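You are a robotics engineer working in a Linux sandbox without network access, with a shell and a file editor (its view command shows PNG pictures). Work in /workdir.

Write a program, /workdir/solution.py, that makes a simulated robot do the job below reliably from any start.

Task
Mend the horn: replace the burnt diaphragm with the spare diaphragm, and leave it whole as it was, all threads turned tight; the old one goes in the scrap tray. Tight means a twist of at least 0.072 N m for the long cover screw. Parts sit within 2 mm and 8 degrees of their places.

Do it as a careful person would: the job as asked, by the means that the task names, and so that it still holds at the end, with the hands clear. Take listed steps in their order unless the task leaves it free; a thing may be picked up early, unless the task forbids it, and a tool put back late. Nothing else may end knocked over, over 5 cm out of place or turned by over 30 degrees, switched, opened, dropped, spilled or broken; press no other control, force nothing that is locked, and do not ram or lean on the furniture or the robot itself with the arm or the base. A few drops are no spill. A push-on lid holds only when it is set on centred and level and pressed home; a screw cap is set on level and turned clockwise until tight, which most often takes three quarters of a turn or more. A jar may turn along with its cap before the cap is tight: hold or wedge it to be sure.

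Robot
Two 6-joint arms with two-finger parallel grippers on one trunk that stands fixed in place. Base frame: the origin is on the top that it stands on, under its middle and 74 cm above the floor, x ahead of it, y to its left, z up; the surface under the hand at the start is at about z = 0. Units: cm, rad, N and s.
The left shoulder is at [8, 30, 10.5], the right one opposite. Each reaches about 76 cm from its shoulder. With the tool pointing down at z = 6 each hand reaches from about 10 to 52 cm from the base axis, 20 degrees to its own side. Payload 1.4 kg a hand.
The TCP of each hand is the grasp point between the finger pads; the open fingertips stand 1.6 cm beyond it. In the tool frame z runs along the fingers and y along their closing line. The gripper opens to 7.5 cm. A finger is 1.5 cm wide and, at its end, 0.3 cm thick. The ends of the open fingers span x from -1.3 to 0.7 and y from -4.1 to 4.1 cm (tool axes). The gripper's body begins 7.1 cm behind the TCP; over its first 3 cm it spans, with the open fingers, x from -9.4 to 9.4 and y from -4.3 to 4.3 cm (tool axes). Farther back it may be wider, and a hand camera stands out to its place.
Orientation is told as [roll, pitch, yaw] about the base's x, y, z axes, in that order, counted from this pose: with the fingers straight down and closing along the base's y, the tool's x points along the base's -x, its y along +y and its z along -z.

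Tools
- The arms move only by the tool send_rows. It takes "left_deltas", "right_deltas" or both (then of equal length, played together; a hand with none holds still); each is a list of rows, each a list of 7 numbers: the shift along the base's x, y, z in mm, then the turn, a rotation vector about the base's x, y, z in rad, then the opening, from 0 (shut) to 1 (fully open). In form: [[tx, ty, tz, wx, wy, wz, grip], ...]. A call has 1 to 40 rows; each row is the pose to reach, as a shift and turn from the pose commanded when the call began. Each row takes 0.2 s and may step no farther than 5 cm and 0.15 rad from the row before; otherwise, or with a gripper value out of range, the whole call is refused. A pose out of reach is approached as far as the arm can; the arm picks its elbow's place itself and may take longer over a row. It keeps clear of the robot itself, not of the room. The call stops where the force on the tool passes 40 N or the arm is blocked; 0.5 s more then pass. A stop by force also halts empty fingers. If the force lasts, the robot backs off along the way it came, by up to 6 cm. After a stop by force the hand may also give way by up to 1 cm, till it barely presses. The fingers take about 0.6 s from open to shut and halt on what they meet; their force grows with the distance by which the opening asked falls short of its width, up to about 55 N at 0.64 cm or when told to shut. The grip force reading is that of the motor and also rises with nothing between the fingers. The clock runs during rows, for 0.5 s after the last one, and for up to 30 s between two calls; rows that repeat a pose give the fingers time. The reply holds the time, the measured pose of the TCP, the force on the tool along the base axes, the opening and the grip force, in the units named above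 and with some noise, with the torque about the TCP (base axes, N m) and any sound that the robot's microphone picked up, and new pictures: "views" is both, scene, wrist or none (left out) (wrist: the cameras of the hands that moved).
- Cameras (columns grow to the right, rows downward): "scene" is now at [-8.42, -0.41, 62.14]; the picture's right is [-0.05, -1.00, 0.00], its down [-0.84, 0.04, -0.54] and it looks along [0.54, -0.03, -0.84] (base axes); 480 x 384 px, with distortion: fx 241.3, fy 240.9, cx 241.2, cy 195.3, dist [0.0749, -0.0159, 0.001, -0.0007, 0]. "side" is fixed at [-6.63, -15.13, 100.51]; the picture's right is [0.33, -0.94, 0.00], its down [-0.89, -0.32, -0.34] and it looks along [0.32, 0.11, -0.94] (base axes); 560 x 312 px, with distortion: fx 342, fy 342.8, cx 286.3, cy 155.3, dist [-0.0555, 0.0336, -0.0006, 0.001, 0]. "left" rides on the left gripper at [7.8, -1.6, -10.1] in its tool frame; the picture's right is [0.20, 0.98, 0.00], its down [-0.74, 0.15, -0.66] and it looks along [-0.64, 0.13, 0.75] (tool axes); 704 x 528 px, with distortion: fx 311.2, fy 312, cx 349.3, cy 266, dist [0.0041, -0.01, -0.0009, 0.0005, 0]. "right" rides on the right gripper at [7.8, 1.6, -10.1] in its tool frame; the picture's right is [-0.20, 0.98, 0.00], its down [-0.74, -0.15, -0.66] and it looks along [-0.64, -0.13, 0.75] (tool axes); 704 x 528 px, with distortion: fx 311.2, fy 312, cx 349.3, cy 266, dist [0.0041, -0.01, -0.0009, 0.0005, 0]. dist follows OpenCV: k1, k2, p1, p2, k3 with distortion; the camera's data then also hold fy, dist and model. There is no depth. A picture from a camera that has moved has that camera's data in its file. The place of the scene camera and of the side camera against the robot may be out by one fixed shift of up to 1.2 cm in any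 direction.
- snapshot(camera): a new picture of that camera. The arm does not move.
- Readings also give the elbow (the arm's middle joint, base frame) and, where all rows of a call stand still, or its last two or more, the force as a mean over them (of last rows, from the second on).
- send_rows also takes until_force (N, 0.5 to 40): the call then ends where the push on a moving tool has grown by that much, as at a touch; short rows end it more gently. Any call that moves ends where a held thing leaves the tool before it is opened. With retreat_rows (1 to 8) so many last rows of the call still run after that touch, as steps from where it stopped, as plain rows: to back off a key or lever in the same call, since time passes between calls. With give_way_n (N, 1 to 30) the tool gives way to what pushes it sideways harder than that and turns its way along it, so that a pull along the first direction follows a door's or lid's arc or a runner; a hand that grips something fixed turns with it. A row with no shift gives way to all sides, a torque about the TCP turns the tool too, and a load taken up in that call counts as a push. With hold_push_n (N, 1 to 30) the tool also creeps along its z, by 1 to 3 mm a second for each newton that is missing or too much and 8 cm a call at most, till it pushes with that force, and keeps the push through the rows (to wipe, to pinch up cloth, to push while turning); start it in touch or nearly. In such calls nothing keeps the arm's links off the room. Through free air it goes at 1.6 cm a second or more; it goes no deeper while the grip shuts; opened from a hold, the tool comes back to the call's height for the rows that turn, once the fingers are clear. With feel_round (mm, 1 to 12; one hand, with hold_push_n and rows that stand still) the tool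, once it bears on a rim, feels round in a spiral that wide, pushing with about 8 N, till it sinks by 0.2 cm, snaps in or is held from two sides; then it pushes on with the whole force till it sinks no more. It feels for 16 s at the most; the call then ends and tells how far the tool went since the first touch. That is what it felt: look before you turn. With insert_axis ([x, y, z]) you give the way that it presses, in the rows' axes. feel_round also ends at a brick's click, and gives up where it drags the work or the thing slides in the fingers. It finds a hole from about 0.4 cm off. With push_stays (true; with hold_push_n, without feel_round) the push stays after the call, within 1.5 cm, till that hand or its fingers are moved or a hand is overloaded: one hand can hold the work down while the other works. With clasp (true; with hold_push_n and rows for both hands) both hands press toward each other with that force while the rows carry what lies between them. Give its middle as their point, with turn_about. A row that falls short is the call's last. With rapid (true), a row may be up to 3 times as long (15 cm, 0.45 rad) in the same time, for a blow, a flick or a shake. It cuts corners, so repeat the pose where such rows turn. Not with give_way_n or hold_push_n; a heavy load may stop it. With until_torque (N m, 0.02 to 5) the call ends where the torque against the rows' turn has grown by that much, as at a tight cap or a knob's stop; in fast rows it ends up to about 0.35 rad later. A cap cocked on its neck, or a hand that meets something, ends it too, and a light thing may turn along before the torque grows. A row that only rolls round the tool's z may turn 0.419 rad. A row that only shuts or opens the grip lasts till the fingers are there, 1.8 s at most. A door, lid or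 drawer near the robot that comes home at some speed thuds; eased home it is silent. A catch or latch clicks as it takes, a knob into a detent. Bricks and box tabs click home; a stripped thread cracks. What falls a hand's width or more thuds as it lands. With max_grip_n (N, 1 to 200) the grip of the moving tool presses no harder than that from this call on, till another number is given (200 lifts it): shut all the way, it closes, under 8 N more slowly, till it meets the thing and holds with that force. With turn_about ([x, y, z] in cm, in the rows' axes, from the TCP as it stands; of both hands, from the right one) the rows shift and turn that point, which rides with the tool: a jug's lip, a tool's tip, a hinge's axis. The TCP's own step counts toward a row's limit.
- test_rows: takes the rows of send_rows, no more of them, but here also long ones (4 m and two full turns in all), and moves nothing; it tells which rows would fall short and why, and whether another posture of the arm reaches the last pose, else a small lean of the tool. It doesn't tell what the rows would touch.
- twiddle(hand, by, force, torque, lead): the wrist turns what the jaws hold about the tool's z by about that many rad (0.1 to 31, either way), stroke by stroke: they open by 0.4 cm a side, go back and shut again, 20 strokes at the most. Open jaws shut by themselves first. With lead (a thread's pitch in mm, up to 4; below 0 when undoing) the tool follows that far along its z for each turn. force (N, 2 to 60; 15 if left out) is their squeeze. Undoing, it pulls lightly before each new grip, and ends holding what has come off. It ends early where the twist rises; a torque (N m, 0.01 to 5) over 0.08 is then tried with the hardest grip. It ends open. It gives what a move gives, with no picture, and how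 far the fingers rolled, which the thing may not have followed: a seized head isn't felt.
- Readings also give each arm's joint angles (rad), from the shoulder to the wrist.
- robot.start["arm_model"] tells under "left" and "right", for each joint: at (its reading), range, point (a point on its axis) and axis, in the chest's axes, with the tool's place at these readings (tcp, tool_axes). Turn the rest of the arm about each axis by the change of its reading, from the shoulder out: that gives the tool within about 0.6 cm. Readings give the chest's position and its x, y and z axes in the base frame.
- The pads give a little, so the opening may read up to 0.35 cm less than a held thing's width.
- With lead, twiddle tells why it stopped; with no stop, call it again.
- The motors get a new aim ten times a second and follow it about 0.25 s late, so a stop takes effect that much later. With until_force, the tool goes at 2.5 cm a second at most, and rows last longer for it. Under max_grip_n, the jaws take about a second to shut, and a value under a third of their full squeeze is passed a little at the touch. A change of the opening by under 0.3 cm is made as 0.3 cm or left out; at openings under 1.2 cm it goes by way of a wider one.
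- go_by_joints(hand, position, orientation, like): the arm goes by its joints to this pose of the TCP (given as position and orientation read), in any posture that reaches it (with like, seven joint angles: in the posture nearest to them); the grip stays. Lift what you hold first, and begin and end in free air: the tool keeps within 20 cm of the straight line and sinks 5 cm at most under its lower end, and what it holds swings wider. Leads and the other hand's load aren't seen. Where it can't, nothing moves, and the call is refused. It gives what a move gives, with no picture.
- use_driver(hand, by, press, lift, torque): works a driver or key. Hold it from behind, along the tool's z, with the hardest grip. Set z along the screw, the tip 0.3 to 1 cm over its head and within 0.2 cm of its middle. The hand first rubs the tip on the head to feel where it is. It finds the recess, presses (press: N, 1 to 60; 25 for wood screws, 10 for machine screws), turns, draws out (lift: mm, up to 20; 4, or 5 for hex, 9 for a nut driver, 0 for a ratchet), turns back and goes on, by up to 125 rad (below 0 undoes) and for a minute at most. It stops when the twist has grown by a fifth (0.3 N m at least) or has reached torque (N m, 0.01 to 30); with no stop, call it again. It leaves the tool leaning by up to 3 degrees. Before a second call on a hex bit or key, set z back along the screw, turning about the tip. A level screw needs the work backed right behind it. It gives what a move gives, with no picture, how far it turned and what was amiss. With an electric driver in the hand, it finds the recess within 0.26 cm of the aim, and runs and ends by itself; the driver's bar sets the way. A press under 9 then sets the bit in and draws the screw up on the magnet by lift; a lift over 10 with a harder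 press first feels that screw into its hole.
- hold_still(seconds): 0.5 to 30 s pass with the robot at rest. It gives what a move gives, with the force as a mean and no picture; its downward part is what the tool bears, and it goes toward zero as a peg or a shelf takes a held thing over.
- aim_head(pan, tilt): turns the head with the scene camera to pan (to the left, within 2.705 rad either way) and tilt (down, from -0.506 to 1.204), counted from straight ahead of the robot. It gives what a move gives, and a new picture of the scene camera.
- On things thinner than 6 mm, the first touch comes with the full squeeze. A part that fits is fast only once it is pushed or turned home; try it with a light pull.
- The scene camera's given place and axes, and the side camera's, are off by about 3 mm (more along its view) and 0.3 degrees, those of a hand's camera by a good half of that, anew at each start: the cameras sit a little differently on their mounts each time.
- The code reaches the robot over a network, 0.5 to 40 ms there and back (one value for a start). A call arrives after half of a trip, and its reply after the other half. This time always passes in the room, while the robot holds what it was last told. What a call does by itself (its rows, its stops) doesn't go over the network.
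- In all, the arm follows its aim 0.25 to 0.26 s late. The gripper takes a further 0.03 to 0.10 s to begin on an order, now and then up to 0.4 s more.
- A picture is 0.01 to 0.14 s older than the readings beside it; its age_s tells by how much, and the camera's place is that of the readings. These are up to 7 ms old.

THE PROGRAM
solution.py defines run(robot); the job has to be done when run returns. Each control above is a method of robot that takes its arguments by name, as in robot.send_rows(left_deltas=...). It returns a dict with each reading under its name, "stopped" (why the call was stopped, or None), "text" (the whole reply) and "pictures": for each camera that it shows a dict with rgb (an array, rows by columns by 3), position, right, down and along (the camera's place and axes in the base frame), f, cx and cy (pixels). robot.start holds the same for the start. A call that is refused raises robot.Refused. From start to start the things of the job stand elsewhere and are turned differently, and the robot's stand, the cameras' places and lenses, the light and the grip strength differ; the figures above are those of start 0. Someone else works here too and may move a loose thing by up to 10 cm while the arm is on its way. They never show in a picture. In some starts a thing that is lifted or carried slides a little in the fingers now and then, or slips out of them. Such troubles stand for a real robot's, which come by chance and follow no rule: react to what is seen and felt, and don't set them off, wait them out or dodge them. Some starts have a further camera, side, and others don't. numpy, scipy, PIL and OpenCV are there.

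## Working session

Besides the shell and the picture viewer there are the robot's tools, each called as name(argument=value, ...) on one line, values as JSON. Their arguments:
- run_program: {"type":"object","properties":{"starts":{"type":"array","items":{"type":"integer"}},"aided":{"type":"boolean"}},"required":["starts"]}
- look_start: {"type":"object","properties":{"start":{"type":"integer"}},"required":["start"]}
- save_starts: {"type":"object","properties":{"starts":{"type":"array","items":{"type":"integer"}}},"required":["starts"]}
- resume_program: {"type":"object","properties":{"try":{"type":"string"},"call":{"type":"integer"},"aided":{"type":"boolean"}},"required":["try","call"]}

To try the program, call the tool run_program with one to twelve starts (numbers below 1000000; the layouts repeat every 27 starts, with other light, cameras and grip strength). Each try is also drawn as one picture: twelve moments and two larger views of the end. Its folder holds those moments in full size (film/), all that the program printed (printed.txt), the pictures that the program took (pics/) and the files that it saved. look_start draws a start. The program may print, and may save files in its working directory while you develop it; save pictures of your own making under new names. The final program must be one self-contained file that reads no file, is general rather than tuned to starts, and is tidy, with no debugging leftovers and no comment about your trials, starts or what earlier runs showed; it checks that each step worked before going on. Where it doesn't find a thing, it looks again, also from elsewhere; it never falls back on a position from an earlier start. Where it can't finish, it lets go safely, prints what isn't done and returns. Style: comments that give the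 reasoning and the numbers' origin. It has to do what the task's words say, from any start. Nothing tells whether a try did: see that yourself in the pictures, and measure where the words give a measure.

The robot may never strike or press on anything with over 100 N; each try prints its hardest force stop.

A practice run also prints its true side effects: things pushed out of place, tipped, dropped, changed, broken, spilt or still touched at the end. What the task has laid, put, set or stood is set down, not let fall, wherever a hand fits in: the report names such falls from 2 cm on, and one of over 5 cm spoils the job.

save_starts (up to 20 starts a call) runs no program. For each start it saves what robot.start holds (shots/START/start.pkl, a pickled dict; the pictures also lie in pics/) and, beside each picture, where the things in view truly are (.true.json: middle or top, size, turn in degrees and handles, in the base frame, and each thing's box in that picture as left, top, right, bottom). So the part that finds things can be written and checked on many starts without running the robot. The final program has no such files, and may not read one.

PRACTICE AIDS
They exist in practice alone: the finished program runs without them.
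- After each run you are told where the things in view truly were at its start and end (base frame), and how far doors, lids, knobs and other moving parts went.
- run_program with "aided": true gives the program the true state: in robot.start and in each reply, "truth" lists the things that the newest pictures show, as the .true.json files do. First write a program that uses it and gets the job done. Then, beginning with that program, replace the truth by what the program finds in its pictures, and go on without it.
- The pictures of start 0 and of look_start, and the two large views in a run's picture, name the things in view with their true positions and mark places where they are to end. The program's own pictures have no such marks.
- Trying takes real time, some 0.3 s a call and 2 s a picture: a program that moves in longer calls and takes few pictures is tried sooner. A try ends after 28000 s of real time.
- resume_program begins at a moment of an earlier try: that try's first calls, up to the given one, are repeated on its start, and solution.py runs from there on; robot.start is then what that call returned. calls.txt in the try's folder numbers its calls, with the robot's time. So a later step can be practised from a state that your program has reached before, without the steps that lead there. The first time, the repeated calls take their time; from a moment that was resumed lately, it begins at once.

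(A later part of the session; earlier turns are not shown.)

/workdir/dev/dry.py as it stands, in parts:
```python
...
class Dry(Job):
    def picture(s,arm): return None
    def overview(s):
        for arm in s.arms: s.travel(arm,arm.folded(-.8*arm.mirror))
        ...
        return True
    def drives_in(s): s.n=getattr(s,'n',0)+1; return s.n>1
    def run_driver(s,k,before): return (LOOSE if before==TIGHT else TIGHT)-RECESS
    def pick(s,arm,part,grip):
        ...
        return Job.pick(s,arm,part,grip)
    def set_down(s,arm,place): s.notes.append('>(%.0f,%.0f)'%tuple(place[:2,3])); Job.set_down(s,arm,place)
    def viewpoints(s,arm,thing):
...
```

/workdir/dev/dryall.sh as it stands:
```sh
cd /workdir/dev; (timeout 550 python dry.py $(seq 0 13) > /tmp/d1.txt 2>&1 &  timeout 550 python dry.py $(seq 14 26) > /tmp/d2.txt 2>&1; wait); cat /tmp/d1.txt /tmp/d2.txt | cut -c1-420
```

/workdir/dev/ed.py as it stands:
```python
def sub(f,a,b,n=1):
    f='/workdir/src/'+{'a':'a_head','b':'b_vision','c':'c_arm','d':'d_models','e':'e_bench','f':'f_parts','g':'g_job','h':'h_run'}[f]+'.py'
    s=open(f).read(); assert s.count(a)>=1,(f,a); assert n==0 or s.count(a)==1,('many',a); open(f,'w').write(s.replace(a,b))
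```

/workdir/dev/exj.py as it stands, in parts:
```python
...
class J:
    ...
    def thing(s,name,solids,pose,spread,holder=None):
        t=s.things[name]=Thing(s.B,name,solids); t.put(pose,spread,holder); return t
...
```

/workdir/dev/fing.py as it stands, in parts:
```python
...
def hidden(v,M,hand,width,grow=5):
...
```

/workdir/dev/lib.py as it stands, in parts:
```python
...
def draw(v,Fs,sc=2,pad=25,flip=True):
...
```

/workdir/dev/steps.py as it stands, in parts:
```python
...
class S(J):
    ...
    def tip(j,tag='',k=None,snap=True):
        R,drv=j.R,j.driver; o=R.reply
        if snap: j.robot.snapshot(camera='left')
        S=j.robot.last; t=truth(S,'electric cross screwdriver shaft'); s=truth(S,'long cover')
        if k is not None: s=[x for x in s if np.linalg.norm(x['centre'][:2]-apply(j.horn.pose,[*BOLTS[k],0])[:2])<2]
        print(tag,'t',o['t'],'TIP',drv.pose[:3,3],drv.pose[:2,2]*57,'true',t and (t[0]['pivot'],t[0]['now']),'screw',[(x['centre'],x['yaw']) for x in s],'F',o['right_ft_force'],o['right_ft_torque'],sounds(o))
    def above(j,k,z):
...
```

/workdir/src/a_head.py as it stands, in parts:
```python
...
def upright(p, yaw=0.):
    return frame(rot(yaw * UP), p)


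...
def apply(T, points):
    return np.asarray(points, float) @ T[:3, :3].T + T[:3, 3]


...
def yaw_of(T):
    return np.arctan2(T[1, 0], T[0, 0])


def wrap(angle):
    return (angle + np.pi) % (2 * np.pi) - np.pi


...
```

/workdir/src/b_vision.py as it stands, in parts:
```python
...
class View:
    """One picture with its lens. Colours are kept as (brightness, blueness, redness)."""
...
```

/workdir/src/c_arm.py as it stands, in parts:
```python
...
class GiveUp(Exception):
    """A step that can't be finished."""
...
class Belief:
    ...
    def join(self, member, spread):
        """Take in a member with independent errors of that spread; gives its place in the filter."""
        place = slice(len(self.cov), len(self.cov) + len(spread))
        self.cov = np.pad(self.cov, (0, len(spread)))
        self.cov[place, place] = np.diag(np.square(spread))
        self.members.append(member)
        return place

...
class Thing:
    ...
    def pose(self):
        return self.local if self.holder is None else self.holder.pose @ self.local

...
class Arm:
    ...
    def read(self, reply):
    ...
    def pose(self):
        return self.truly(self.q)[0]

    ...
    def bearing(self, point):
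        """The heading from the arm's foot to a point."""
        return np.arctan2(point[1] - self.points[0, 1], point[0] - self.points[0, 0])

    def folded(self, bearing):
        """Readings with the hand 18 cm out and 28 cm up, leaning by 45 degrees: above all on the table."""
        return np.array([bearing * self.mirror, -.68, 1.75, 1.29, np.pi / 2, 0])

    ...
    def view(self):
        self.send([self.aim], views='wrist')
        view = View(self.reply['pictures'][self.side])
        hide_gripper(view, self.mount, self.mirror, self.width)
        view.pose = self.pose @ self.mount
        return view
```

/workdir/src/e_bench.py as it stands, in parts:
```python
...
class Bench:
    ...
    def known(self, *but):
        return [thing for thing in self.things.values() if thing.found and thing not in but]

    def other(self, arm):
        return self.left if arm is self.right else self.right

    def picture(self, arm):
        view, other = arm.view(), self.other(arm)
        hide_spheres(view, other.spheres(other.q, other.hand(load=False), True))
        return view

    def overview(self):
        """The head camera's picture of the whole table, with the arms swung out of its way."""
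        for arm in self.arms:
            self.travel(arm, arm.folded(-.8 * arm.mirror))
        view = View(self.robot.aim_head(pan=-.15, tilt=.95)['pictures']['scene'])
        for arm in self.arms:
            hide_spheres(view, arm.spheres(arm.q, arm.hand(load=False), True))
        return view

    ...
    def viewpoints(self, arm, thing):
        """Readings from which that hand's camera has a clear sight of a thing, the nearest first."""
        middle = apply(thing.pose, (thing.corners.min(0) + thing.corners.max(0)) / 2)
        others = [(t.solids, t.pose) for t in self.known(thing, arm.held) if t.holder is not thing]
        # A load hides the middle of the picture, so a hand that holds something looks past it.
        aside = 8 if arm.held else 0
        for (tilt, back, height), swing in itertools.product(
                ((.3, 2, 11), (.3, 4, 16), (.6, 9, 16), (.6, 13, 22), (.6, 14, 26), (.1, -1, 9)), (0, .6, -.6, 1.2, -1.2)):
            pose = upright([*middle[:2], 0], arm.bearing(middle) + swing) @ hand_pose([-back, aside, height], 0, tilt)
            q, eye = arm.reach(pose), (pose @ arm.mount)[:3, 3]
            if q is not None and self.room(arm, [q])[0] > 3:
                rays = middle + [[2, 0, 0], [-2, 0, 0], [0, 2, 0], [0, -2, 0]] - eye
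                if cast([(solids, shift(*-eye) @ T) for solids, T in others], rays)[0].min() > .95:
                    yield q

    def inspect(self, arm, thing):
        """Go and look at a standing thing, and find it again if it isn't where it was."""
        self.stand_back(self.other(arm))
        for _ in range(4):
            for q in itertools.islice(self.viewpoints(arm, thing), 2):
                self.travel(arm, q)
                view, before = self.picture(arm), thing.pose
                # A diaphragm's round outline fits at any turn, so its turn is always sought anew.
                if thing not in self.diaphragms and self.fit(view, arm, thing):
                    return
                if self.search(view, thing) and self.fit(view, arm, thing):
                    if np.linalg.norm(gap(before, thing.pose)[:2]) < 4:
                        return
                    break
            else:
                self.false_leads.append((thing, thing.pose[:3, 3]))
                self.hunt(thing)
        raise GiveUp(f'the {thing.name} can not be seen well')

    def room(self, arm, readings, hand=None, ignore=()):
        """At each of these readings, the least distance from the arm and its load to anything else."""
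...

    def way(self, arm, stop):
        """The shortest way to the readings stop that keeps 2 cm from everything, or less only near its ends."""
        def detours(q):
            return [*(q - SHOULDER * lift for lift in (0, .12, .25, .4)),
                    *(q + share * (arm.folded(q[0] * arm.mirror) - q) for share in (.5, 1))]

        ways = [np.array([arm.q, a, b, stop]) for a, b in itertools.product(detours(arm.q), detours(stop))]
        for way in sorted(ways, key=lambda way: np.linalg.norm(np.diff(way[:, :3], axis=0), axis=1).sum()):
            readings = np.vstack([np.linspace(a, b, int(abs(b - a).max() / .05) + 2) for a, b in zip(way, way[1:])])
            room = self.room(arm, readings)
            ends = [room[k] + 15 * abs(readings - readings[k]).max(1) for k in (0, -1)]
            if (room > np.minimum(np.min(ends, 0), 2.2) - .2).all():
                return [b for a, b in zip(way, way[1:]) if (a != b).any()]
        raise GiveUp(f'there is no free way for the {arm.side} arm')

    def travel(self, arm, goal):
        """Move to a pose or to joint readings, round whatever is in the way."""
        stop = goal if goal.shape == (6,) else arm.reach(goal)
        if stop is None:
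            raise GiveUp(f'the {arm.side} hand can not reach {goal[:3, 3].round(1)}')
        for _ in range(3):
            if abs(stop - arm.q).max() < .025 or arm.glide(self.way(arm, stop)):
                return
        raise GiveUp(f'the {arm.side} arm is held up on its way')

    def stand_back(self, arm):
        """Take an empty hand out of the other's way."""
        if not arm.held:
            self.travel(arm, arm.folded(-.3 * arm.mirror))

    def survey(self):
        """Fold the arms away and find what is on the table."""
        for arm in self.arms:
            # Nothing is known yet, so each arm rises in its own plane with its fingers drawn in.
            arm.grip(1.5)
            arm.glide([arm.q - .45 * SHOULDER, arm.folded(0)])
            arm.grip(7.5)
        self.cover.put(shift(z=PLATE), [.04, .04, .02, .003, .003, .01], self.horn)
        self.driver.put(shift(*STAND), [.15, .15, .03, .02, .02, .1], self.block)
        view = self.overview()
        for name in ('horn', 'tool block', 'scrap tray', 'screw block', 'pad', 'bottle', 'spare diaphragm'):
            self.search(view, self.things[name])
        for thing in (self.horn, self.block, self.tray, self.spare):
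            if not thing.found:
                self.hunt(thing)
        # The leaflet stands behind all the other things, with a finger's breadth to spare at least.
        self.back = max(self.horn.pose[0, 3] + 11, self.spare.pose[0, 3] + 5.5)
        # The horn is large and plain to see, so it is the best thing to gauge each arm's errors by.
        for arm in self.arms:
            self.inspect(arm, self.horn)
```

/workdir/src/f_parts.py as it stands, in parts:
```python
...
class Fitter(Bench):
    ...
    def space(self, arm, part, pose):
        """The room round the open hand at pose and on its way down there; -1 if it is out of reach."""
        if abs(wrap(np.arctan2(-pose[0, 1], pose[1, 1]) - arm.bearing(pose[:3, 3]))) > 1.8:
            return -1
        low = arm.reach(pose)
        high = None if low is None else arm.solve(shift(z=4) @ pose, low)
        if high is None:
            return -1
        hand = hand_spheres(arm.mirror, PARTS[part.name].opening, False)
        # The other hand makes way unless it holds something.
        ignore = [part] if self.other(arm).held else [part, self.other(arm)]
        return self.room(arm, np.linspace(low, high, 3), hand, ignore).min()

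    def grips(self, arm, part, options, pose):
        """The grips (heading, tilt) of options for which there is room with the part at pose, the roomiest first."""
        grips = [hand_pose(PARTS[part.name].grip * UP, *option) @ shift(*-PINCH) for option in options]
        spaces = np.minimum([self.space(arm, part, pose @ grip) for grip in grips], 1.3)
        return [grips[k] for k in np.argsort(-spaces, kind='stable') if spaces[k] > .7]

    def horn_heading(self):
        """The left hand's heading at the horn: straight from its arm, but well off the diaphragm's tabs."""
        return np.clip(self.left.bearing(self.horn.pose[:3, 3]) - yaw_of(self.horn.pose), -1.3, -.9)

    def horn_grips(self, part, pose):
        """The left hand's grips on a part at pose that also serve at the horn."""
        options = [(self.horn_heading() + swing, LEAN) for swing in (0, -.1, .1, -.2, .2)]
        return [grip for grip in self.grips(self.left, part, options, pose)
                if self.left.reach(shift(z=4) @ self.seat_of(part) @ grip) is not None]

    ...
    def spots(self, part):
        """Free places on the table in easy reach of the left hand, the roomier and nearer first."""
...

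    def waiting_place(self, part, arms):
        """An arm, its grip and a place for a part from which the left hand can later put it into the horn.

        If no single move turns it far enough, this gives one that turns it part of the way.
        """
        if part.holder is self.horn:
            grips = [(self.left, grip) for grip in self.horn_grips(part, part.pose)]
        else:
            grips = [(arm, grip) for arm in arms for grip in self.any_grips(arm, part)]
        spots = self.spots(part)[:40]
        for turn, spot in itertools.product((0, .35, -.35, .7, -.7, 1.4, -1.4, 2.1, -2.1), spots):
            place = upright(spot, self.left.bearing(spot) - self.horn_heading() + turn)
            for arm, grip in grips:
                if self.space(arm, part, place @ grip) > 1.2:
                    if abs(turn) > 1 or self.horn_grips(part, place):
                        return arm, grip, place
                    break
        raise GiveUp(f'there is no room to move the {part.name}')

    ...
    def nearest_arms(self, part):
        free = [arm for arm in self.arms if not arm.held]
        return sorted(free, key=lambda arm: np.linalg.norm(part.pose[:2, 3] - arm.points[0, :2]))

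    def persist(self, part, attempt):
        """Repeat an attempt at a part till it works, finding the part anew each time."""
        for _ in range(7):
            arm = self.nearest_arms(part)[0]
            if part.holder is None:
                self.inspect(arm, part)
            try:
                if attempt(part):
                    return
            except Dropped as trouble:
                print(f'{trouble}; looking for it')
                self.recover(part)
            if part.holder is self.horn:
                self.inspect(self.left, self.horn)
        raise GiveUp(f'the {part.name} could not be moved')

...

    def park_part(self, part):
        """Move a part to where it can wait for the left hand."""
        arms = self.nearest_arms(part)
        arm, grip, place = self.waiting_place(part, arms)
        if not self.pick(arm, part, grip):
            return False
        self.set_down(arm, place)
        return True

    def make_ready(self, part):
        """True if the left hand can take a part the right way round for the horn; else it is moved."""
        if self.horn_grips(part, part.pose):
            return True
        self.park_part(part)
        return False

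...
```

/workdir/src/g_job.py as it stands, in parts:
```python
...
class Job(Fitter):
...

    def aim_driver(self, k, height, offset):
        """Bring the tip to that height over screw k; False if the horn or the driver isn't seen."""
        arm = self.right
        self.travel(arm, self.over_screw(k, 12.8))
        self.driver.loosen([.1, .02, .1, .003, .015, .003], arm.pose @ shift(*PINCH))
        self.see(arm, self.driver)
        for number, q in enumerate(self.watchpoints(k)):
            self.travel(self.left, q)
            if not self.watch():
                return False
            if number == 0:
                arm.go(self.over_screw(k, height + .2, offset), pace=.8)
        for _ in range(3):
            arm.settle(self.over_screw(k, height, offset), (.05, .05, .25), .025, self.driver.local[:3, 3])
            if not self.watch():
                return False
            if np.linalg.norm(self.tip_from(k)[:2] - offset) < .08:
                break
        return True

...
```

```bash
cd /workdir/dev && python - <<'E'
from ed import sub
s=open('/workdir/src/e_bench.py').read()
a=s.index('    def way(self, arm, stop):'); b=s.index('    def travel(self, arm, goal):')
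s=s[:a]+'''    def way(self, arm, stop):
        """A short way to the readings stop that keeps 2 cm from everything, or less only near its ends."""
        ends = arm.q, stop
        rooms = self.room(arm, ends)

        def free(a, b):
            readings = np.linspace(a, b, int(abs(b - a).max() / .05) + 2)
            near = np.min([room + 8 * abs(readings - end).max(1) for room, end in zip(rooms, ends)], 0)
            return (self.room(arm, readings) > np.minimum(near, 2.2) - .2).all()

        def turnings(q, draws):
            lifted = [q - SHOULDER * lift for lift in (0, .12, .25, .4)]
            drawn_in = [q + share * (arm.folded(q[0] * arm.mirror) - q) for share in (.5, 1)]
            drawn = lifted[2] + np.random.default_rng(0).normal(0, [.2, .2, .2, .3, .2, .7], (draws, 6))
            options = np.clip([*lifted, *drawn_in, *drawn], arm.limits[:, 0] + .04, arm.limits[:, 1] - .04)
            return [q, *(option for option in options[1:] if free(q, option))]

        if free(*ends):
            return [stop]
        for draws in (0, 40):
            ways = [np.array([arm.q, a, b, stop]) for a, b in itertools.product(*(turnings(q, draws) for q in ends))]
            for way in sorted(ways, key=lambda way: np.linalg.norm(np.diff(way, axis=0) * [1, 1, 1, .5, .5, .3], axis=1).sum()):
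                if free(way[1], way[2]):
                    return [b for a, b in zip(way, way[1:]) if (a != b).any()]
        raise GiveUp(f'there is no free way for the {arm.side} arm')

'''+s[b:]
open('/workdir/src/e_bench.py','w').write(s)
sub('e','(0, .6, -.6, 1.2, -1.2)):','(0, .6, -.6, 1.2, -1.2)):')
sub('e','''            if q is not None and self.room(arm, [q])[0] > 3:
                rays''','''            if q is not None and self.room(arm, [q], ignore=self.making_way(arm))[0] > 3:
                rays''')
sub('e','''    def picture(self, arm):''','''    def making_way(self, arm):
        """The other arm, unless it holds something: plans need not mind where it is now."""
        return [] if self.other(arm).held else [self.other(arm)]

    def picture(self, arm):''')
sub('f','''        # The other hand makes way unless it holds something.
        ignore = [part] if self.other(arm).held else [part, self.other(arm)]
        return self.room(arm, np.linspace(low, high, 3), hand, ignore).min()''','''        return self.room(arm, np.linspace(low, high, 3), hand, [part, *self.making_way(arm)]).min()''')
sub('e','''    def inspect(self, arm, thing):
        """Go and look at a standing thing, and find it again if it isn't where it was."""
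        self.stand_back(self.other(arm))
        for _ in range(4):
            for q in itertools.islice(self.viewpoints(arm, thing), 2):
                self.travel(arm, q)
''','''    def inspect(self, thing, *arms):
        """Look at a standing thing with the first of arms that can, and find it again if it isn't there."""
        for _ in range(4):
            for arm, q in itertools.islice(((arm, q) for arm in arms for q in self.viewpoints(arm, thing)), 2):
                self.stand_back(self.other(arm))
                self.travel(arm, q)
''')
import re
for f in ('e_bench','f_parts','g_job'):
    p=f'/workdir/src/{f}.py'; s=open(p).read()
    s=re.sub(r'self\.inspect\((arm|self\.left), ([\w.]+)\)',r'self.inspect(\2, \1)',s); open(p,'w').write(s)
sub('f','''            arm = self.nearest_arms(part)[0]
            if part.holder is None:
                self.inspect(part, arm)''','''            if part.holder is None:
                self.inspect(part, *self.nearest_arms(part))''')
sub('f','''        spots = self.spots(part)[:40]
        for turn, spot in itertools.product((0, .35, -.35, .7, -.7, 1.4, -1.4, 2.1, -2.1), spots):
            place = upright(spot, self.left.bearing(spot) - self.horn_heading() + turn)
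            for arm, grip in grips:
                if self.space(arm, part, place @ grip) > 1.2:
                    if abs(turn) > 1 or self.horn_grips(part, place):
                        return arm, grip, place
                    break
''','''        spots = self.spots(part)[:40]
        for needed, turns in ((1.9, (0, .35, -.35, .7, -.7)), (1.1, (0, .35, -.35, .7, -.7, 1.4, -1.4, 2.1, -2.1))):
            for turn, spot in itertools.product(turns, spots):
                place = upright(spot, self.left.bearing(spot) - self.horn_heading() + turn)
                fitting = next((option for option in grips if self.space(option[0], part, place @ option[1]) > needed), None)
                if fitting and (abs(turn) > 1 or self.horn_grips(part, place, needed)):
                    return *fitting, place
''')
sub('f','def grips(self, arm, part, options, pose):','def grips(self, arm, part, options, pose, needed=.7):')
sub('f','for grip in grips], 1.3)\n        return [grips[k] for k in np.argsort(-spaces, kind=\'stable\') if spaces[k] > .7]','for grip in grips], 2)\n        return [grips[k] for k in np.argsort(-spaces, kind=\'stable\') if spaces[k] > needed]')
sub('f','def horn_grips(self, part, pose):','def horn_grips(self, part, pose, needed=.7):')
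sub('f','self.grips(self.left, part, options, pose)','self.grips(self.left, part, options, pose, needed)')
sub('f','''        if self.horn_grips(part, part.pose):
            return True''','''        if self.horn_grips(part, part.pose, 1):
            return True''')
E
bash dryall.sh
```

```text
0 3s rows 1640 >(40,33) >(25,-7) >(39,18) l:spare h-1.3 t0.6 sp2.4 l:ring h0.0 t0.6 sp2.1 l:cover h-0.0 t0.6 sp4.3
1 4s rows 1753 r:spare h0.2 t0.3 sp2.7 >(18,-2) >(13,-11) >(31,38) >(34,23) l:spare h0.0 t0.6 sp2.4 l:ring h0.0 t0.6 sp2.1 l:cover h0.0 t0.6 sp2.6
2 4s rows 1772 r:spare h-0.6 t0.6 sp2.1 >(23,-13) >(40,33) >(14,-15) >(39,18) l:spare h0.0 t0.6 sp2.4 l:ring h-0.0 t0.6 sp2.1 l:cover h-0.0 t0.6 sp4.3
3 4s rows 1759 r:spare h-1.0 t0.1 sp1.8 >(18,-14) >(35,-0) >(36,27) >(34,13) l:spare h0.0 t0.6 sp2.4 l:ring h0.0 t0.6 sp2.1 l:cover h0.0 t0.6 sp2.8
4 5s rows 1916 [0 views r spare diaphragm] r:spare h-1.4 t0.1 sp0.7 >(14,-15) >(30,40) >(30,0) >(29,13) l:spare h0.0 t0.6 sp2.4 l:ring h-0.6 t0.6 sp1.5 l:cover h-0.0 t0.6 sp4.3
5 4s rows 1760 r:spare h0.1 t0.3 sp2.7 >(23,-13) >(40,33) >(14,-15) >(39,18) l:spare h0.0 t0.6 sp2.4 l:ring h-0.0 t0.6 sp2.1 l:cover h-0.0 t0.6 sp4.3
6 4s rows 1839 l:spare h-1.5 t0.3 sp2.2 >(21,-9) >(40,33) >(14,-15) >(39,18) l:spare h0.0 t0.6 sp2.4 l:ring h-0.0 t0.6 sp2.1 l:cover h-0.0 t0.6 sp4.3
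7 3s rows 1627 >(40,33) >(18,7) >(39,18) l:spare h-1.0 t0.6 sp2.2 l:ring h0.0 t0.6 sp2.1 l:cover h-0.0 t0.6 sp4.3
8 6s rows 1829 r:spare h-0.8 t0.3 sp2.7 >(14,-15) >(31,35) >(20,-5) >(34,18) l:spare h0.0 t0.6 sp2.4 l:ring h0.0 t0.6 sp2.1 l:cover h0.0 t0.6 sp4.3
9 3s rows 1818 r:spare h0.6 t0.1 sp1.9 >(14,-15) [1 views r tool block] >(31,35) >(26,47) >(29,18) l:spare h0.0 t0.6 sp2.4 l:ring h0.0 t0.6 sp2.1 l:cover h0.0 t0.6 sp4.3 [1 views r tool block]
10 4s rows 1763 r:spare h-1.3 t0.3 sp2.5 >(18,-14) >(35,-0) >(36,27) >(34,13) l:spare h0.0 t0.6 sp2.4 l:ring h0.0 t0.6 sp2.1 l:cover h0.0 t0.6 sp2.8
11 4s rows 1823 r:spare h0.1 t0.3 sp2.7 >(17,2) >(34,49) >(22,10) >(34,33) l:spare h0.0 t0.6 sp2.4 l:ring h0.0 t0.6 sp2.0 l:cover h-0.0 t0.6 sp3.2
12 4s rows 1845 l:spare h-1.3 t0.1 sp2.8 >(14,1) >(34,49) >(20,8) >(34,33) l:spare h0.0 t0.6 sp2.4 l:ring h0.0 t0.6 sp2.1 l:cover h-0.0 t0.6 sp3.2
13 3s rows 1725 >(18,7) >(12,-7) >(34,33) l:spare h-0.3 t0.6 sp1.3 l:ring h-0.0 t0.6 sp2.1 l:cover h0.0 t0.6 sp4.3
14 4s rows 1782 r:spare h-0.0 t0.3 sp2.7 >(17,-10) >(35,39) >(21,-0) >(34,23) l:spare h0.0 t0.6 sp2.4 l:ring h0.0 t0.6 sp2.1 l:cover h0.0 t0.6 sp4.3
15 5s rows 1805 r:spare h-1.1 t0.1 sp1.6 >(9,-16) >(18,-2) >(17,-10) >(34,23) l:spare h-0.5 t0.6 sp1.4 l:ring h0.1 t0.6 sp1.9 l:cover h-0.0 t0.6 sp4.3
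16 3s rows 1767 r:spare h-0.6 t0.1 sp2.2 >(23,-13) >(40,33) >(14,-15) >(39,18) l:spare h0.0 t0.6 sp2.4 l:ring h-0.0 t0.6 sp2.1 l:cover h-0.0 t0.6 sp4.3
17 4s rows 1786 r:spare h-0.4 t0.3 sp2.2 >(18,-14) >(35,-0) >(32,27) >(34,13) l:spare h0.0 t0.6 sp2.4 l:ring h-0.0 t0.6 sp2.1 l:cover h0.0 t0.6 sp2.8
18 3s rows 1655 >(13,5) >(31,38) >(34,23) l:spare h0.0 t0.6 sp1.5 l:ring h0.0 t0.6 sp2.1 l:cover h0.0 t0.6 sp4.2
19 3s rows 1841 l:spare h1.4 t0.3 sp2.7 >(18,-14) >(40,33) >(25,-7) >(39,18) l:spare h0.0 t0.6 sp2.4 l:ring h-0.0 t0.6 sp2.1 l:cover h-0.0 t0.6 sp4.3
20 4s rows 1872 r:spare h0.1 t0.3 sp2.7 >(14,-15) >(30,40) >(24,49) >(29,18) l:spare h0.0 t0.6 sp2.4 l:ring h0.6 t0.6 sp2.0 l:cover h-0.0 t0.6 sp4.3
21 3s rows 1664 >(40,33) >(29,42) >(39,18) l:spare h-0.5 t0.6 sp2.4 l:ring h0.0 t0.6 sp2.1 l:cover h-0.0 t0.6 sp4.3
22 3s rows 1767 r:spare h0.1 t0.3 sp2.6 >(23,-13) >(40,33) >(14,-15) >(39,18) l:spare h0.0 t0.6 sp2.4 l:ring h-0.0 t0.6 sp2.1 l:cover h-0.0 t0.6 sp4.3
23 6s rows 1906 l:spare h1.5 t0.3 sp1.8 >(14,1) >(35,39) >(26,47) >(34,23) l:spare h-0.0 t0.6 sp2.4 l:ring h0.0 t0.6 sp2.1 l:cover h0.0 t0.6 sp4.3
24 5s rows 1750 r:spare h1.7 t0.3 sp2.7 >(18,-14) >(35,-0) >(32,27) >(34,13) l:spare h0.0 t0.6 sp2.4 l:ring h-0.0 t0.6 sp2.1 l:cover h0.0 t0.6 sp2.8
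25 4s rows 1890 l:spare h1.4 t0.3 sp2.7 >(23,-13) >(40,33) >(14,-15) >(39,18) l:spare h0.0 t0.6 sp2.4 l:ring h-0.0 t0.6 sp2.1 l:cover h-0.0 t0.6 sp4.3
26 3s rows 1726 >(35,39) >(26,47) >(34,23) l:spare h-0.4 t0.6 sp2.4 l:ring h-0.0 t0.6 sp2.1 l:cover h-0.0 t0.6 sp4.3
```

```bash
cd /workdir && head -20 solution.py; ls runs/022_start0; ls runs/022_start0/pics | head -8; head -5 runs/022_start0/calls.txt; tail -40 runs/022_start0/printed.txt | cut -c1-220; df -h /workdir | tail -1; du -sh runs
```

```text
import sys; sys.path.insert(0,'/workdir/dev')
from steps import *
def run(robot):
    j=S(robot,'/workdir/runs/017_start0/s7.pkl'); j.setup(); R,L=j.R,j.L; horn,cover,drv=j.horn,j.cover,j.driver
    L.trim*=0; R.trim*=0; P=(0,0,1.2)
    def bar():
        j.robot.snapshot(camera='right'); print('   bar',[(t['now'],t['centre']) for t in truth(j.robot.last,'way bar')],'F',j.robot.last['left_ft_force'],j.robot.last['right_ft_force'],sounds(L.reply))
    L.go(shift(z=5)@L.pose,hand_pose([22,8,24],-1.1,1.2))
    R.go(upright([26,-14,15],.45)@inv(drv.local)); j.where(R,'R'); j.see(R,'driver'); bar()
    def G(y,z=10.15,tilt=1.3): return drv.pose@hand_pose([0,y,z],-np.pi/2,tilt)@shift(z=-1.9)
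    L.go(G(12)); j.see(L,'driver'); L.grip(0,max_grip_n=20)
    L.go(G(5)); j.see(L,'driver'); j.where(L,'L',G(5))
    print(L.settle(G(4),(0,0,1.9),within=(.15,.15,.15),turn=.04)); j.see(L,'driver'); j.where(L,'L',G(4)); bar()
    D=drv.pose.copy(); Gs=[G(y) for y in (3.2,2.6,2,1.4,.8,0.2)]
    for g in Gs:
        L.go(g,pace=.5); R.read(L.reply); print('tip in drv',apply(inv(drv.pose)@L.pose,[0,0,1.9]),'drv moved',gap(D,drv.pose@shift(z=0))*[1,1,1,57,57,57]); bar()
        if truth(j.robot.last,'way bar')[0]['now']>.4: break
    L.go(shift(*(D[:3,1]*8))@L.pose); R.read(L.reply); bar(); j.see(R,'driver'); L.grip(7.5); j.see(L,'driver')
    L.trim*=0
    R.go(upright([25,-33,14],-.15)@inv(drv.local)); j.where(R,'R')
calls.txt
film
film.png
fit00.png
fit01.png
fit02.png
fit03.png
fit04.png
fit05.png
fit06.png
fit07.png
fit08.png
fit09.png
fit10.png
fit11.png
fit12.png
fit13.png
fit14.png
fit15.png
fit16.png
fit17.png
fit18.png
fit19.png
fit20.png
fit21.png
fit22.png
fit23.png
fit24.png
fit25.png
fit26.png
fit27.png
fit28.png
fit29.png
fit30.png
fit31.png
fit32.png
fit33.png
fit34.png
pics
printed.txt
s9.pkl
sends.jsonl
solution.py
view00.pkl
view01.pkl
view02.pkl
view03.pkl
view04.pkl
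view05.pkl
view06.pkl
view07.pkl
view08.pkl
view09.pkl
view10.pkl
view11.pkl
view12.pkl
view13.pkl
view14.pkl
view15.pkl
view16.pkl
view17.pkl
view18.pkl
view19.pkl
view20.pkl
view21.pkl
view22.pkl
view23.pkl
view24.pkl
view25.pkl
view26.pkl
view27.pkl
view28.pkl
view29.pkl
view30.pkl
view31.pkl
view32.pkl
view33.pkl
view34.pkl
253_left.json
253_left.png
256_right.json
256_right.png
257_right.json
257_right.png
260_left.json
260_left.png
1 4.0 s send_rows
2 8.0 s send_rows
3 9.8 s send_rows
4 9.8 s snapshot
5 12.0 s send_rows
 see 16 left horn share 0.98 n 43 step [-2.17 -1.75 -0.2  -0.12  0.15 -0.22] sd [2.08 2.2  2.98 0.4  0.37 0.26]
 see 16 left burnt share 0.09 n 14 step [ 1.01  0.68 -0.01 -0.03 -0.   -1.19] sd [1.05 1.06 0.42 0.2  0.21 1.72]
 see 17 left horn share 0.99 n 104 step [-0.8  -0.28 -0.67  0.11 -0.02 -0.08] sd [0.41 0.4  0.74 0.17 0.18 0.22]
 see 17 left burnt share 0.11 n 15 step [-1.31 -0.75 -0.05  0.02 -0.01  1.75] sd [1.04 1.04 0.35 0.19 0.18 1.72]
True
short -0.13012264051659558
at left t 279.7 n 68 [37.5  -9.32  9.96] miss [ 0.49 -0.02 -2.82  0.44  0.08 -0.19] lead [ 2. 15. -7.  8.  4. -3.] trim [-1. -2.  2. -2. -3. -1.] F [-1.5, 1.3, -0.4] w 7.51
 see 18 left horn share 0.99 n 163 step [ 0.05  0.39 -0.46  0.05 -0.07  0.01] sd [0.31 0.33 0.57 0.17 0.15 0.17]
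 see 18 left burnt share 0.09 n 13 step [ 1.2   0.59  0.1  -0.02 -0.   -1.43] sd [1.03 1.04 0.33 0.19 0.18 1.72]
gripped left t 286.1 n 70 [37.52 -9.32  9.96]  lead [ 2. 14. -6.  7.  4. -2.] trim [-1. -2.  2. -2. -3. -1.] F [-2.4, 2.5, 0.4] w 0.0
   T burnt diaphragm [36.7, 3.7, 0.8] -64.0 0 [0.0, 1.6] [7.0, 5.4, 1.6]
   T speaker horn [37.8, -10.0, 4.2] -90.0 0 [0.0, 8.3] [16.0, 12.0, 8.3]
short -0.11738449889019079
up left t 289.5 n 73 [37.45 -9.25 11.74]  lead [  2. -17.   2.  -5.   2.  -2.] trim [-1. -2.  2. -2. -3. -1.] F [1.6, -1.7, -0.2] w 0.0
 see 19 left horn share 0.99 n 151 step [ 0.31 -0.33  1.08  0.02 -0.13 -0.06] sd [0.31 0.34 0.5  0.16 0.14 0.15]
 see 19 left burnt share 0.14 n 18 step [ 1.39  2.37 -0.39 -1.11  0.36 -1.22] sd [1.44 1.44 0.59 1.16 1.15 2.42]
   T burnt diaphragm [36.7, 3.7, 0.8] -64.0 0 [0.0, 1.6] [7.0, 5.4, 1.6]
   T speaker horn [37.8, -10.0, 4.2] -90.0 0 [0.0, 8.3] [16.0, 12.0, 8.3]
 see 20 left burnt share 0.22 n 29 step [ 1.09 -1.88  0.92  2.65  0.09  0.12] sd [1.44 1.44 0.59 1.16 1.15 2.42]
   T burnt diaphragm [36.7, 3.7, 0.8] -64.0 0 [0.0, 1.6] [7.0, 5.4, 1.6]
 see 21 left burnt share 0.08 n 11 step [ 1.4   0.08  0.16  0.54 -0.14 -1.8 ] sd [1.44 1.44 0.59 1.16 1.15 2.42]
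   T burnt diaphragm [36.7, 3.7, 0.8] -64.0 0 [0.0, 1.6] [7.0, 5.4, 1.6]
short -0.02409907404499015
down left t 301.2 n 80 [37.81 18.55  2.02] miss [-2.97  2.19 -5.2  -0.01  0.82  0.43] lead [-0. 12.  3.  2.  7.  3.] trim [ 1. -2. -4. -2. -2. -3.] F [-1.4, 1.0, 0.0] w 0.0
 see 22 left burnt share 0.06 n 8 step [ 0.03  2.25 -0.55 -1.26 -0.03 -0.14] sd [1.44 1.44 0.59 1.16 1.15 2.42]
   T burnt diaphragm [36.7, 3.7, 0.8] -64.0 0 [0.0, 1.6] [7.0, 5.4, 1.6]
 see 23 left burnt share 0.10 n 15 step [-0.66  2.74 -0.77 -0.84 -0.2  -0.36] sd [1.44 1.44 0.69 1.16 1.15 2.42]
   T burnt diaphragm [36.7, 3.7, 0.8] -64.0 0 [0.0, 1.6] [7.0, 5.4, 1.6]
 see 24 left burnt share 0.02 n 3 step [ 0.76  0.57  0.01  0.01  0.09 -1.24] sd [1.48 1.61 0.96 1.16 1.16 2.42]
 see 25 left burnt share 0.00 n 0 step [ 0.  0.  0.  0. -0.  0.] sd [1.59 2.01 1.34 1.18 1.16 2.42]
 see 26 left horn share 1.00 n 178 step [-1.2  -0.09 -1.25  0.17  0.09 -0.14] sd [2.55 2.34 3.25 0.41 0.42 0.33]
 see 27 left horn share 0.98 n 123 step [ 1.41  0.79  1.22 -0.04 -0.21  0.24] sd [1.07 1.13 1.33 0.25 0.23 0.26]
 see 28 left horn share 0.99 n 144 step [0.32 0.89 0.55 0.07 0.04 0.06] sd [0.72 0.79 0.79 0.2  0.19 0.23]
 see 29 left horn share 0.99 n 174 step [-0.23  0.75  0.56  0.03  0.05 -0.12] sd [0.8  0.78 0.71 0.2  0.19 0.24]
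 see 30 left spare share 0.83 n 130 step [ 1.71 -3.66  0.51 -0.12 -0.01  2.09] sd [3.3  3.35 0.95 0.3  0.31 1.76]
 see 31 left spare share 0.65 n 107 step [ 0.1  -0.02 -0.47 -0.36  0.23 -0.04] sd [1.4  0.82 1.45 0.33 0.36 0.43]
 see 32 left spare share 0.80 n 123 step [-0.47 -1.2  -0.36 -0.25  0.08 -0.09] sd [1.55 0.9  1.54 0.28 0.38 0.43]
 see 33 left spare share 0.42 n 54 step [-0.53  0.15  0.78  0.17  0.03  0.04] sd [1.64 0.78 1.73 0.27 0.4  0.36]
 see 34 left spare share 0.51 n 74 step [-1.87  1.71  0.91  0.09  0.22 -0.26] sd [2.01 0.98 1.84 0.29 0.45 0.39]
saved s9.pkl t 350.5 calls 109
/dev/vda        252G  2.1G   80G   3% /
474M	runs
```

```bash
cd /workdir && cat > dev/harness.py <<'E'
from lib import *
import functools,traceback
TN={'horn':('speaker horn',0),'cover':('blue driver cover',0),'ring':('ring',0),'burnt diaphragm':('burnt diaphragm',0),'spare diaphragm':('spare diaphragm',0),
    'driver':('electric cross screwdriver shaft',0),'tool block':('tool block',0),'scrap tray':('scrap tray',0),'pad':('pink',0),'screw block':('screw block',0),'bottle':('spirit',0)}
class Rec:
    def __init__(s,r,n=0): s.r=r; s.start=r.start; s.Refused=r.Refused; s.last=dict(r.start); s.n=n; s.pic={}
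    def __getattr__(s,k):
        if k.startswith('__') or k=='r': raise AttributeError(k)
        f=getattr(s.r,k)
        def g(**kw):
            o=f(**kw); s.last={**s.last,**o}; s.n+=1
            for c,p in (o.get('pictures') or {}).items(): s.pic=dict(n=s.n,cam=c,meta={k:v for k,v in p.items() if k!='rgb'})
            if o.get('stopped'): print('   !! STOPPED',s.n,k,o['stopped'])
            for l in o['text'].split('\n'):
                if l.strip() and not l.startswith(('left','right','chest','head','t:','picture')): print('   ##',s.n,l[:250])
            return o
        return g
def true_of(L,name):
    for t in L.get('truth') or []:
        if TN[name][0] in t['name'] and not(name=='ring' and 'ring' not in t['name'].split()): return t
def err(job,t):
    x=true_of(job.robot.last,t.name)
    if not x or not t.found: return ''
    P=t.pose
    if t.name=='driver': return 'ERR %s mm tilt %s'%(((P[:3,3]-x['pivot'])*10).round(1),((P[:2,2]-x['axis'][:2])*57).round(1))
    mid={'horn':(0,0,4.15),'cover':(.44,0,2),'ring':(0,0,.45),'tool block':(0,0,3.5),'scrap tray':(0,0,1.5),'pad':(0,0,.4),'screw block':(0,0,1.3),'bottle':(0,0,4.1)}.get(t.name,(0,0,.8))
    return 'ERR %s mm yaw %.0f tilt %s'%(((apply(P,mid)-x['centre'])*10).round(1),np.degrees(wrap(yaw_of(P)-np.radians(x['yaw']+(0 if t.name=='tool block' else 90)))),x.get('tilt'))
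_Fit=Fit; LAST=[]
import lib
class SpyFit(_Fit):
    def __init__(s,view,solids,guess,doubt,others=(),start=None):
        _Fit.__init__(s,view,solids,guess,doubt,others,start); s.args=(guess,doubt); LAST[:]=[s]
lib.Fit=SpyFit
DEPTH=[0]
def short(x):
    if isinstance(x,Arm): return x.side
    if isinstance(x,Thing): return x.name
    if isinstance(x,np.ndarray): return str((x[:3,3] if x.shape==(4,4) else x).round(2))
    if isinstance(x,(float,np.floating)): return '%.2f'%x
    if isinstance(x,(list,tuple)): return '('+','.join(short(y) for y in x)+')'
    if isinstance(x,View): return 'view'
    return str(x)[:40]
def traced(cls,name,result=False):
    f=getattr(cls,name)
    @functools.wraps(f)
    def g(s,*a,**k):
        tag=(s.side+'.' if isinstance(s,Arm) else '')+name+'('+', '.join(short(x) for x in a)+')'
        if not result: print(' '*DEPTH[0]+'>',tag,'#%d t%.0f'%(s.robot.n,s.robot.last['t']),flush=True)
        DEPTH[0]+=1; n0=s.robot.n
        try: r=f(s,*a,**k)
        finally: DEPTH[0]-=1
        if result:
            x=''
            if isinstance(s,Arm): x='at %s w %.2f F %s calls %d'%(s.pose[:3,3],s.width,s.reply[s.side+'_ft_force'],s.robot.n-n0)
            if name=='search' and r: x='%s yaw %.0f %s'%(a[1].pose[:3,3],np.degrees(yaw_of(a[1].pose)),err(s,a[1]))
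            print(' '*DEPTH[0]+'=',tag,short(r),x)
        elif r is not None and name not in('overview',): print(' '*DEPTH[0]+'<',name,short(r))
        return r
    setattr(cls,name,g)
for n in ('overview','hunt','inspect','pick','set_down','seat','recover','park_part','scrap','install','aim_driver','run_driver','drive','stand_back'):
    if n!='stand_back': traced(Job,n)
for n in ('search','waiting_place','drives_in'): traced(Job,n,True)
for n in ('settle','dip','grip'): traced(Arm,n,True)
_fit=Job.fit
def fit(job,view,arm,thing,*a,**k):
    cam=inv(arm.pose@arm.mount); poses={t.name:cam@t.pose for t in job.known()}
    r=_fit(job,view,arm,thing,*a,**k); F=LAST[0]; guess,doubt=F.args; n=job.robot.pic['n']
    print(' '*DEPTH[0]+('.' if r else 'X'),n,arm.side[0],thing.name,'%.2f/%d'%(F.share,F.count),'step',(gap(guess,F.pose)*[10,10,10,57,57,57]).round(1),'sd',(np.sqrt(np.diag(doubt))*[10,10,10,57,57,57]).round(1),err(job,thing))
    os.makedirs('fits',exist_ok=True); tag='fits/%03d_%s%s'%(n,thing.name.split()[0],'b' if a else '')
    cv2.imwrite(tag+'.jpg',draw(view,F,sc=2,pad=40))
    pickle.dump(dict(pic=job.robot.pic,hidden=np.packbits(view.hidden),guess=guess,doubt=doubt,poses=poses,name=thing.name,ok=r,cam=inv(cam),fit=F.pose,truth=job.robot.last.get('truth'),width=arm.width,mount=arm.mount),open(tag+'.pkl','wb'))
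    return r
Job.fit=fit
_press=Job.press
def press(job,anchor,*F):
    _press(job,anchor,*F); L=job.robot.last
    print(' '*DEPTH[0]+'p',F,'tip',job.driver.pose[:3,3],'F',L['right_ft_force'],L['right_ft_torque'])
Job.press=press
def save(job,name):
    r=job.robot; job.robot=None; keep=[a.reply for a in job.arms]
    for a in job.arms: a.robot=None; a.reply={k:v for k,v in a.reply.items() if k!='pictures'}
    pickle.dump((job,r.n),open(name,'wb')); job.robot=r
    for a,k in zip(job.arms,keep): a.robot=r; a.reply=k
def load(robot,path):
    job,n=pickle.load(open(path,'rb')); job.robot=Rec(robot,n)
    for a in job.arms: a.robot=job.robot
    for t in job.things.values(): t.solids=MODELS[t.name]
    return job
def main(robot,state=None,first=0,last=99):
    job=load(robot,state) if state else Job(Rec(robot)); t0=time.time()
    steps=job.steps()
    for k,(name,step) in enumerate(steps):
        if k<first: continue
        save(job,'s%d.pkl'%k); print('=== STEP',k,name,'call',job.robot.n,'t',job.robot.last['t'],'real %.0f'%(time.time()-t0),flush=True)
        if k>last: return job
        try: step()
        except Exception as e:
            print('FAILED',name,repr(e)); print(''.join(traceback.format_tb(e.__traceback__)[-6:]) if not isinstance(e,GiveUp) else [f.name for f in traceback.extract_tb(e.__traceback__) if f.name!='g']); return job
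    print('=== DONE call',job.robot.n,'t',job.robot.last['t'],'real %.0f'%(time.time()-t0))
    return job
def load_fit(path):
    d=pickle.load(open(path,'rb')); run=os.path.dirname(os.path.dirname(path)); p=d['pic']
    f=glob.glob('%s/pics/%03d_%s.png'%(run,p['n'],p['cam']))[0]
    v=View({**p['meta'],'rgb':cv2.imread(f)[:,:,::-1]}); v.hidden=np.unpackbits(d['hidden']).reshape(v.hidden.shape)>0; v.pose=d['cam']; d['others']=[(MODELS[n],T) for n,T in d['poses'].items() if n!=d['name']]
    return v,d
E
cat > dev/mk.sh <<'E'
# usage: mk.sh [args of main]
cat > /workdir/solution.py <<EE
import sys; sys.path.insert(0,'/workdir/dev')
import harness
def run(robot):
    harness.main(robot,$1)
EE
E
bash dev/mk.sh "last=3"
```

```text
(no output)
```

run_program(starts=[0], aided=true)

```text
start 0: the program ran to its end; ended at 237 s after 155 calls; force stops 0; side effects: hn drivers power is still touched; picture: runs/023_start0/film.png
truly, at the start (base frame, cm): spare diaphragm middle [18.2, -11.6, 0.8], turned 173.0 degrees; blue driver cover middle [38.2, -10.0, 9.8], turned -90.0 degrees; scrap top [38.8, 18.0, 0.4], turned -90.0 degrees; way bar (green end pushed in: it drives in; red: o middle [43.6, -42.7, 10.8], slid to -0.5 (shut -0.5, open 0.5); electric cross screwdriver middle [43.6, -43.1, 15.9], turned -13.0 degrees; electric cross screwdriver shaft middle [43.5, -43.2, 5.5], turned to 0.1 degrees (shut 0.0, open 360.0); scrap tray middle [38.8, 18.0, 1.5], turned -90.0 degrees; pink packing pad middle [28.3, -28.0, 0.4], turned -90.0 degrees; tool block middle [47.6, -44.2, 3.5], turned -13.0 degrees; cross screwdriver middle [51.6, -45.1, 10.1], turned -13.0 degrees; spirit bottle middle [23.3, -38.0, 4.1], turned -91.0 degrees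; speaker horn middle [37.8, -10.0, 4.2], turned -90.0 degrees; leaflet middle [58.5, -14.1, 13.3], turned -89.0 degrees; screw block middle [26.8, 6.0, 1.3], turned -90.0 degrees
truly, at the end (base frame, cm): spare diaphragm middle [18.2, -11.6, 0.8], turned 173.0 degrees; blue driver cover middle [38.2, -10.0, 9.8], turned -90.0 degrees; long cover screw middle [41.9, -10.0, 9.4], turned 83.0 degrees; long cover screw middle [35.8, -6.4, 9.4], turned 26.0 degrees; scrap top [38.8, 18.0, 0.4], turned -90.0 degrees; electric cross screwdriver middle [25.8, -33.0, 29.5], turned -8.0 degrees; way bar (green end pushed in: it drives in; red: o middle [26.0, -32.4, 24.5], slid to -0.5 (shut -0.5, open 0.5); electric cross screwdriver shaft middle [26.0, -32.9, 19.1], turned to 12947.2 degrees (shut 0.0, open 360.0); screw block middle [26.8, 6.0, 1.3], turned -90.0 degrees; scrap tray middle [38.8, 18.0, 1.5], turned -90.0 degrees; speaker horn middle [37.8, -10.0, 4.2], turned -90.0 degrees; spirit bottle middle [23.3, -38.0, 4.1], turned -91.0 degrees; leaflet middle [58.5, -14.1, 13.3], turned -89.0 degrees; pink packing pad middle [28.3, -28.0, 0.4], turned -90.0 degrees; cross screwdriver middle [51.6, -45.1, 10.1], turned -13.0 degrees; tool block middle [47.6, -44.2, 3.5], turned -13.0 degrees
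truly, parts that move: way bar (green end pushed in: it drives in; red: o slides from -5 (shut) to 5 (open) mm: -5 at the start, -5 to -5 on the way, -5 at the end; electric cross screwdriver shaft turns from 0 (shut) to 360 (open) degrees: 0.1 at the start, 0.1 to 12947.2 on the way, 12947.2 at the end
 0.3 0.5 0.5] ERR [-3.8 -0.7  0.8] mm tilt [-0.1 -0.1]
  . 123 l horn 0.98/221 step [-0.7 -1.2 -0.5 -0.   0.1 -0.1] sd [2.2 1.8 2.  0.3 0.4 0.3] ERR [-7.1 -0.1 -0.6] mm yaw -1 tilt 0
  . 123 l driver 0.84/92 step [-1.5  2.9 -0.5  0.3  0.2  0. ] sd [0.8 1.3 0.7 0.3 0.3 0.4] ERR [-5.9  1.2 -0.1] mm tilt [ 0.5 -0.5]
  = right.settle([35.79 -5.93 27.77], (0.05,0.05,0.25), 0.03, [12.09 -0.06 10.98]) True at [35.66 -5.96 27.73] w 4.16 F [1.7, 1.6, -1.3] calls 10
  . 134 l horn 0.98/221 step [ 0.1 -0.1 -0.1  0.   0.   0. ] sd [0.3 0.4 0.3 0.2 0.2 0.2] ERR [-6.5  0.1 -0.6] mm yaw -1 tilt 0
  . 134 l driver 0.84/90 step [-0.1  0.  -0.  -0.  -0.  -0. ] sd [0.5 0.6 0.5 0.2 0.2 0.3] ERR [-6.5  0.4  0.2] mm tilt [ 0.7 -0.6]
 < aim_driver True
 > run_driver(1, 10.70) #134 t211
  = right.dip(-1.06, [12.09 -0.06 10.98]) 0.12 at [36.03 -5.67 26.6 ] w 4.16 F [-1.9, -2.2, -2.6] calls 3
  p (2, 4, 4) tip [35.26 -6.46 10.44] F [1.0, 2.1, 2.9] [-0.01, 0.02, -0.05]
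  . 139 l horn 0.98/222 step [ 0. -0. -0.  0.  0.  0.] sd [0.3 0.3 0.3 0.2 0.1 0.2] ERR [-6.5  0.1 -0.6] mm yaw -1 tilt 0
  . 139 l driver 0.79/87 step [-0.7  0.9 -0.2 -0.   0.   0.1] sd [0.9 0.9 1.  0.2 0.3 0.3] ERR [-6.4  0.7  0.2] mm tilt [ 0.3 -0.5]
  p (6, 6) tip [35.13 -6.37 10.42] F [-0.9, -1.1, 2.7] [0.07, -0.03, -0.02]
  p (8, 8) tip [35.1  -6.34 10.45] F [-1.4, -1.6, 4.8] [-0.22, 0.2, -0.01]
  p (10, 10) tip [35.01 -6.29 10.54] F [-1.0, -0.9, 7.0] [-0.2, 0.18, -0.01]
  p (12, 12) tip [35.04 -6.31 10.65] F [-0.7, -1.4, 8.5] [-0.15, 0.19, -0.01]
  p (14, 14) tip [35.02 -6.35 10.8 ] F [0.1, 0.4, 11.9] [-0.14, 0.18, -0.05]
  p (14, 14) tip [35.   -6.34 10.83] F [-0.7, -0.1, 9.8] [-0.03, 0.09, -0.05]
  p (14, 14) tip [35.   -6.34 10.83] F [0.2, 0.9, 10.4] [0.01, 0.08, -0.01]
  p (14, 14) tip [35.   -6.34 10.83] F [-0.9, 0.2, 8.6] [-0.01, 0.04, -0.01]
  p (14, 14) tip [35.   -6.34 10.83] F [0.3, 1.1, 10.2] [0.05, 0.12, -0.05]
  p (10, 7, 5, 5) tip [35.14 -6.37 10.79] F [-1.1, -0.8, 2.3] [-0.11, 0.13, 0.0]
  . 150 l horn 0.98/221 step [ 0.1 -0.  -0.   0.   0.   0. ] sd [0.2 0.3 0.3 0.2 0.1 0.1] ERR [-6.4  0.1 -0.6] mm yaw -1 tilt 0
  . 150 l driver 0.81/91 step [ 0.2 -1.   0.2 -0.1 -0.1 -0.2] sd [2.2 2.4 2.5 0.3 0.5 0.5] ERR [-5.9  0.7  0.1] mm tilt [ 0.4 -0.7]
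  p (3, 0, 0) tip [35.24 -6.46 10.77] F [-0.9, -1.8, -5.6] [0.04, 0.02, -0.03]
  = right.dip(1.54, [12.09 -0.06 10.98]) 0.07 at [35.47 -6.22 28.33] w 4.16 F [1.2, 0.4, -2.4] calls 3
 < run_driver 10.80
=== STEP 4 take off the cover call 155 t 236.8 real 290
```

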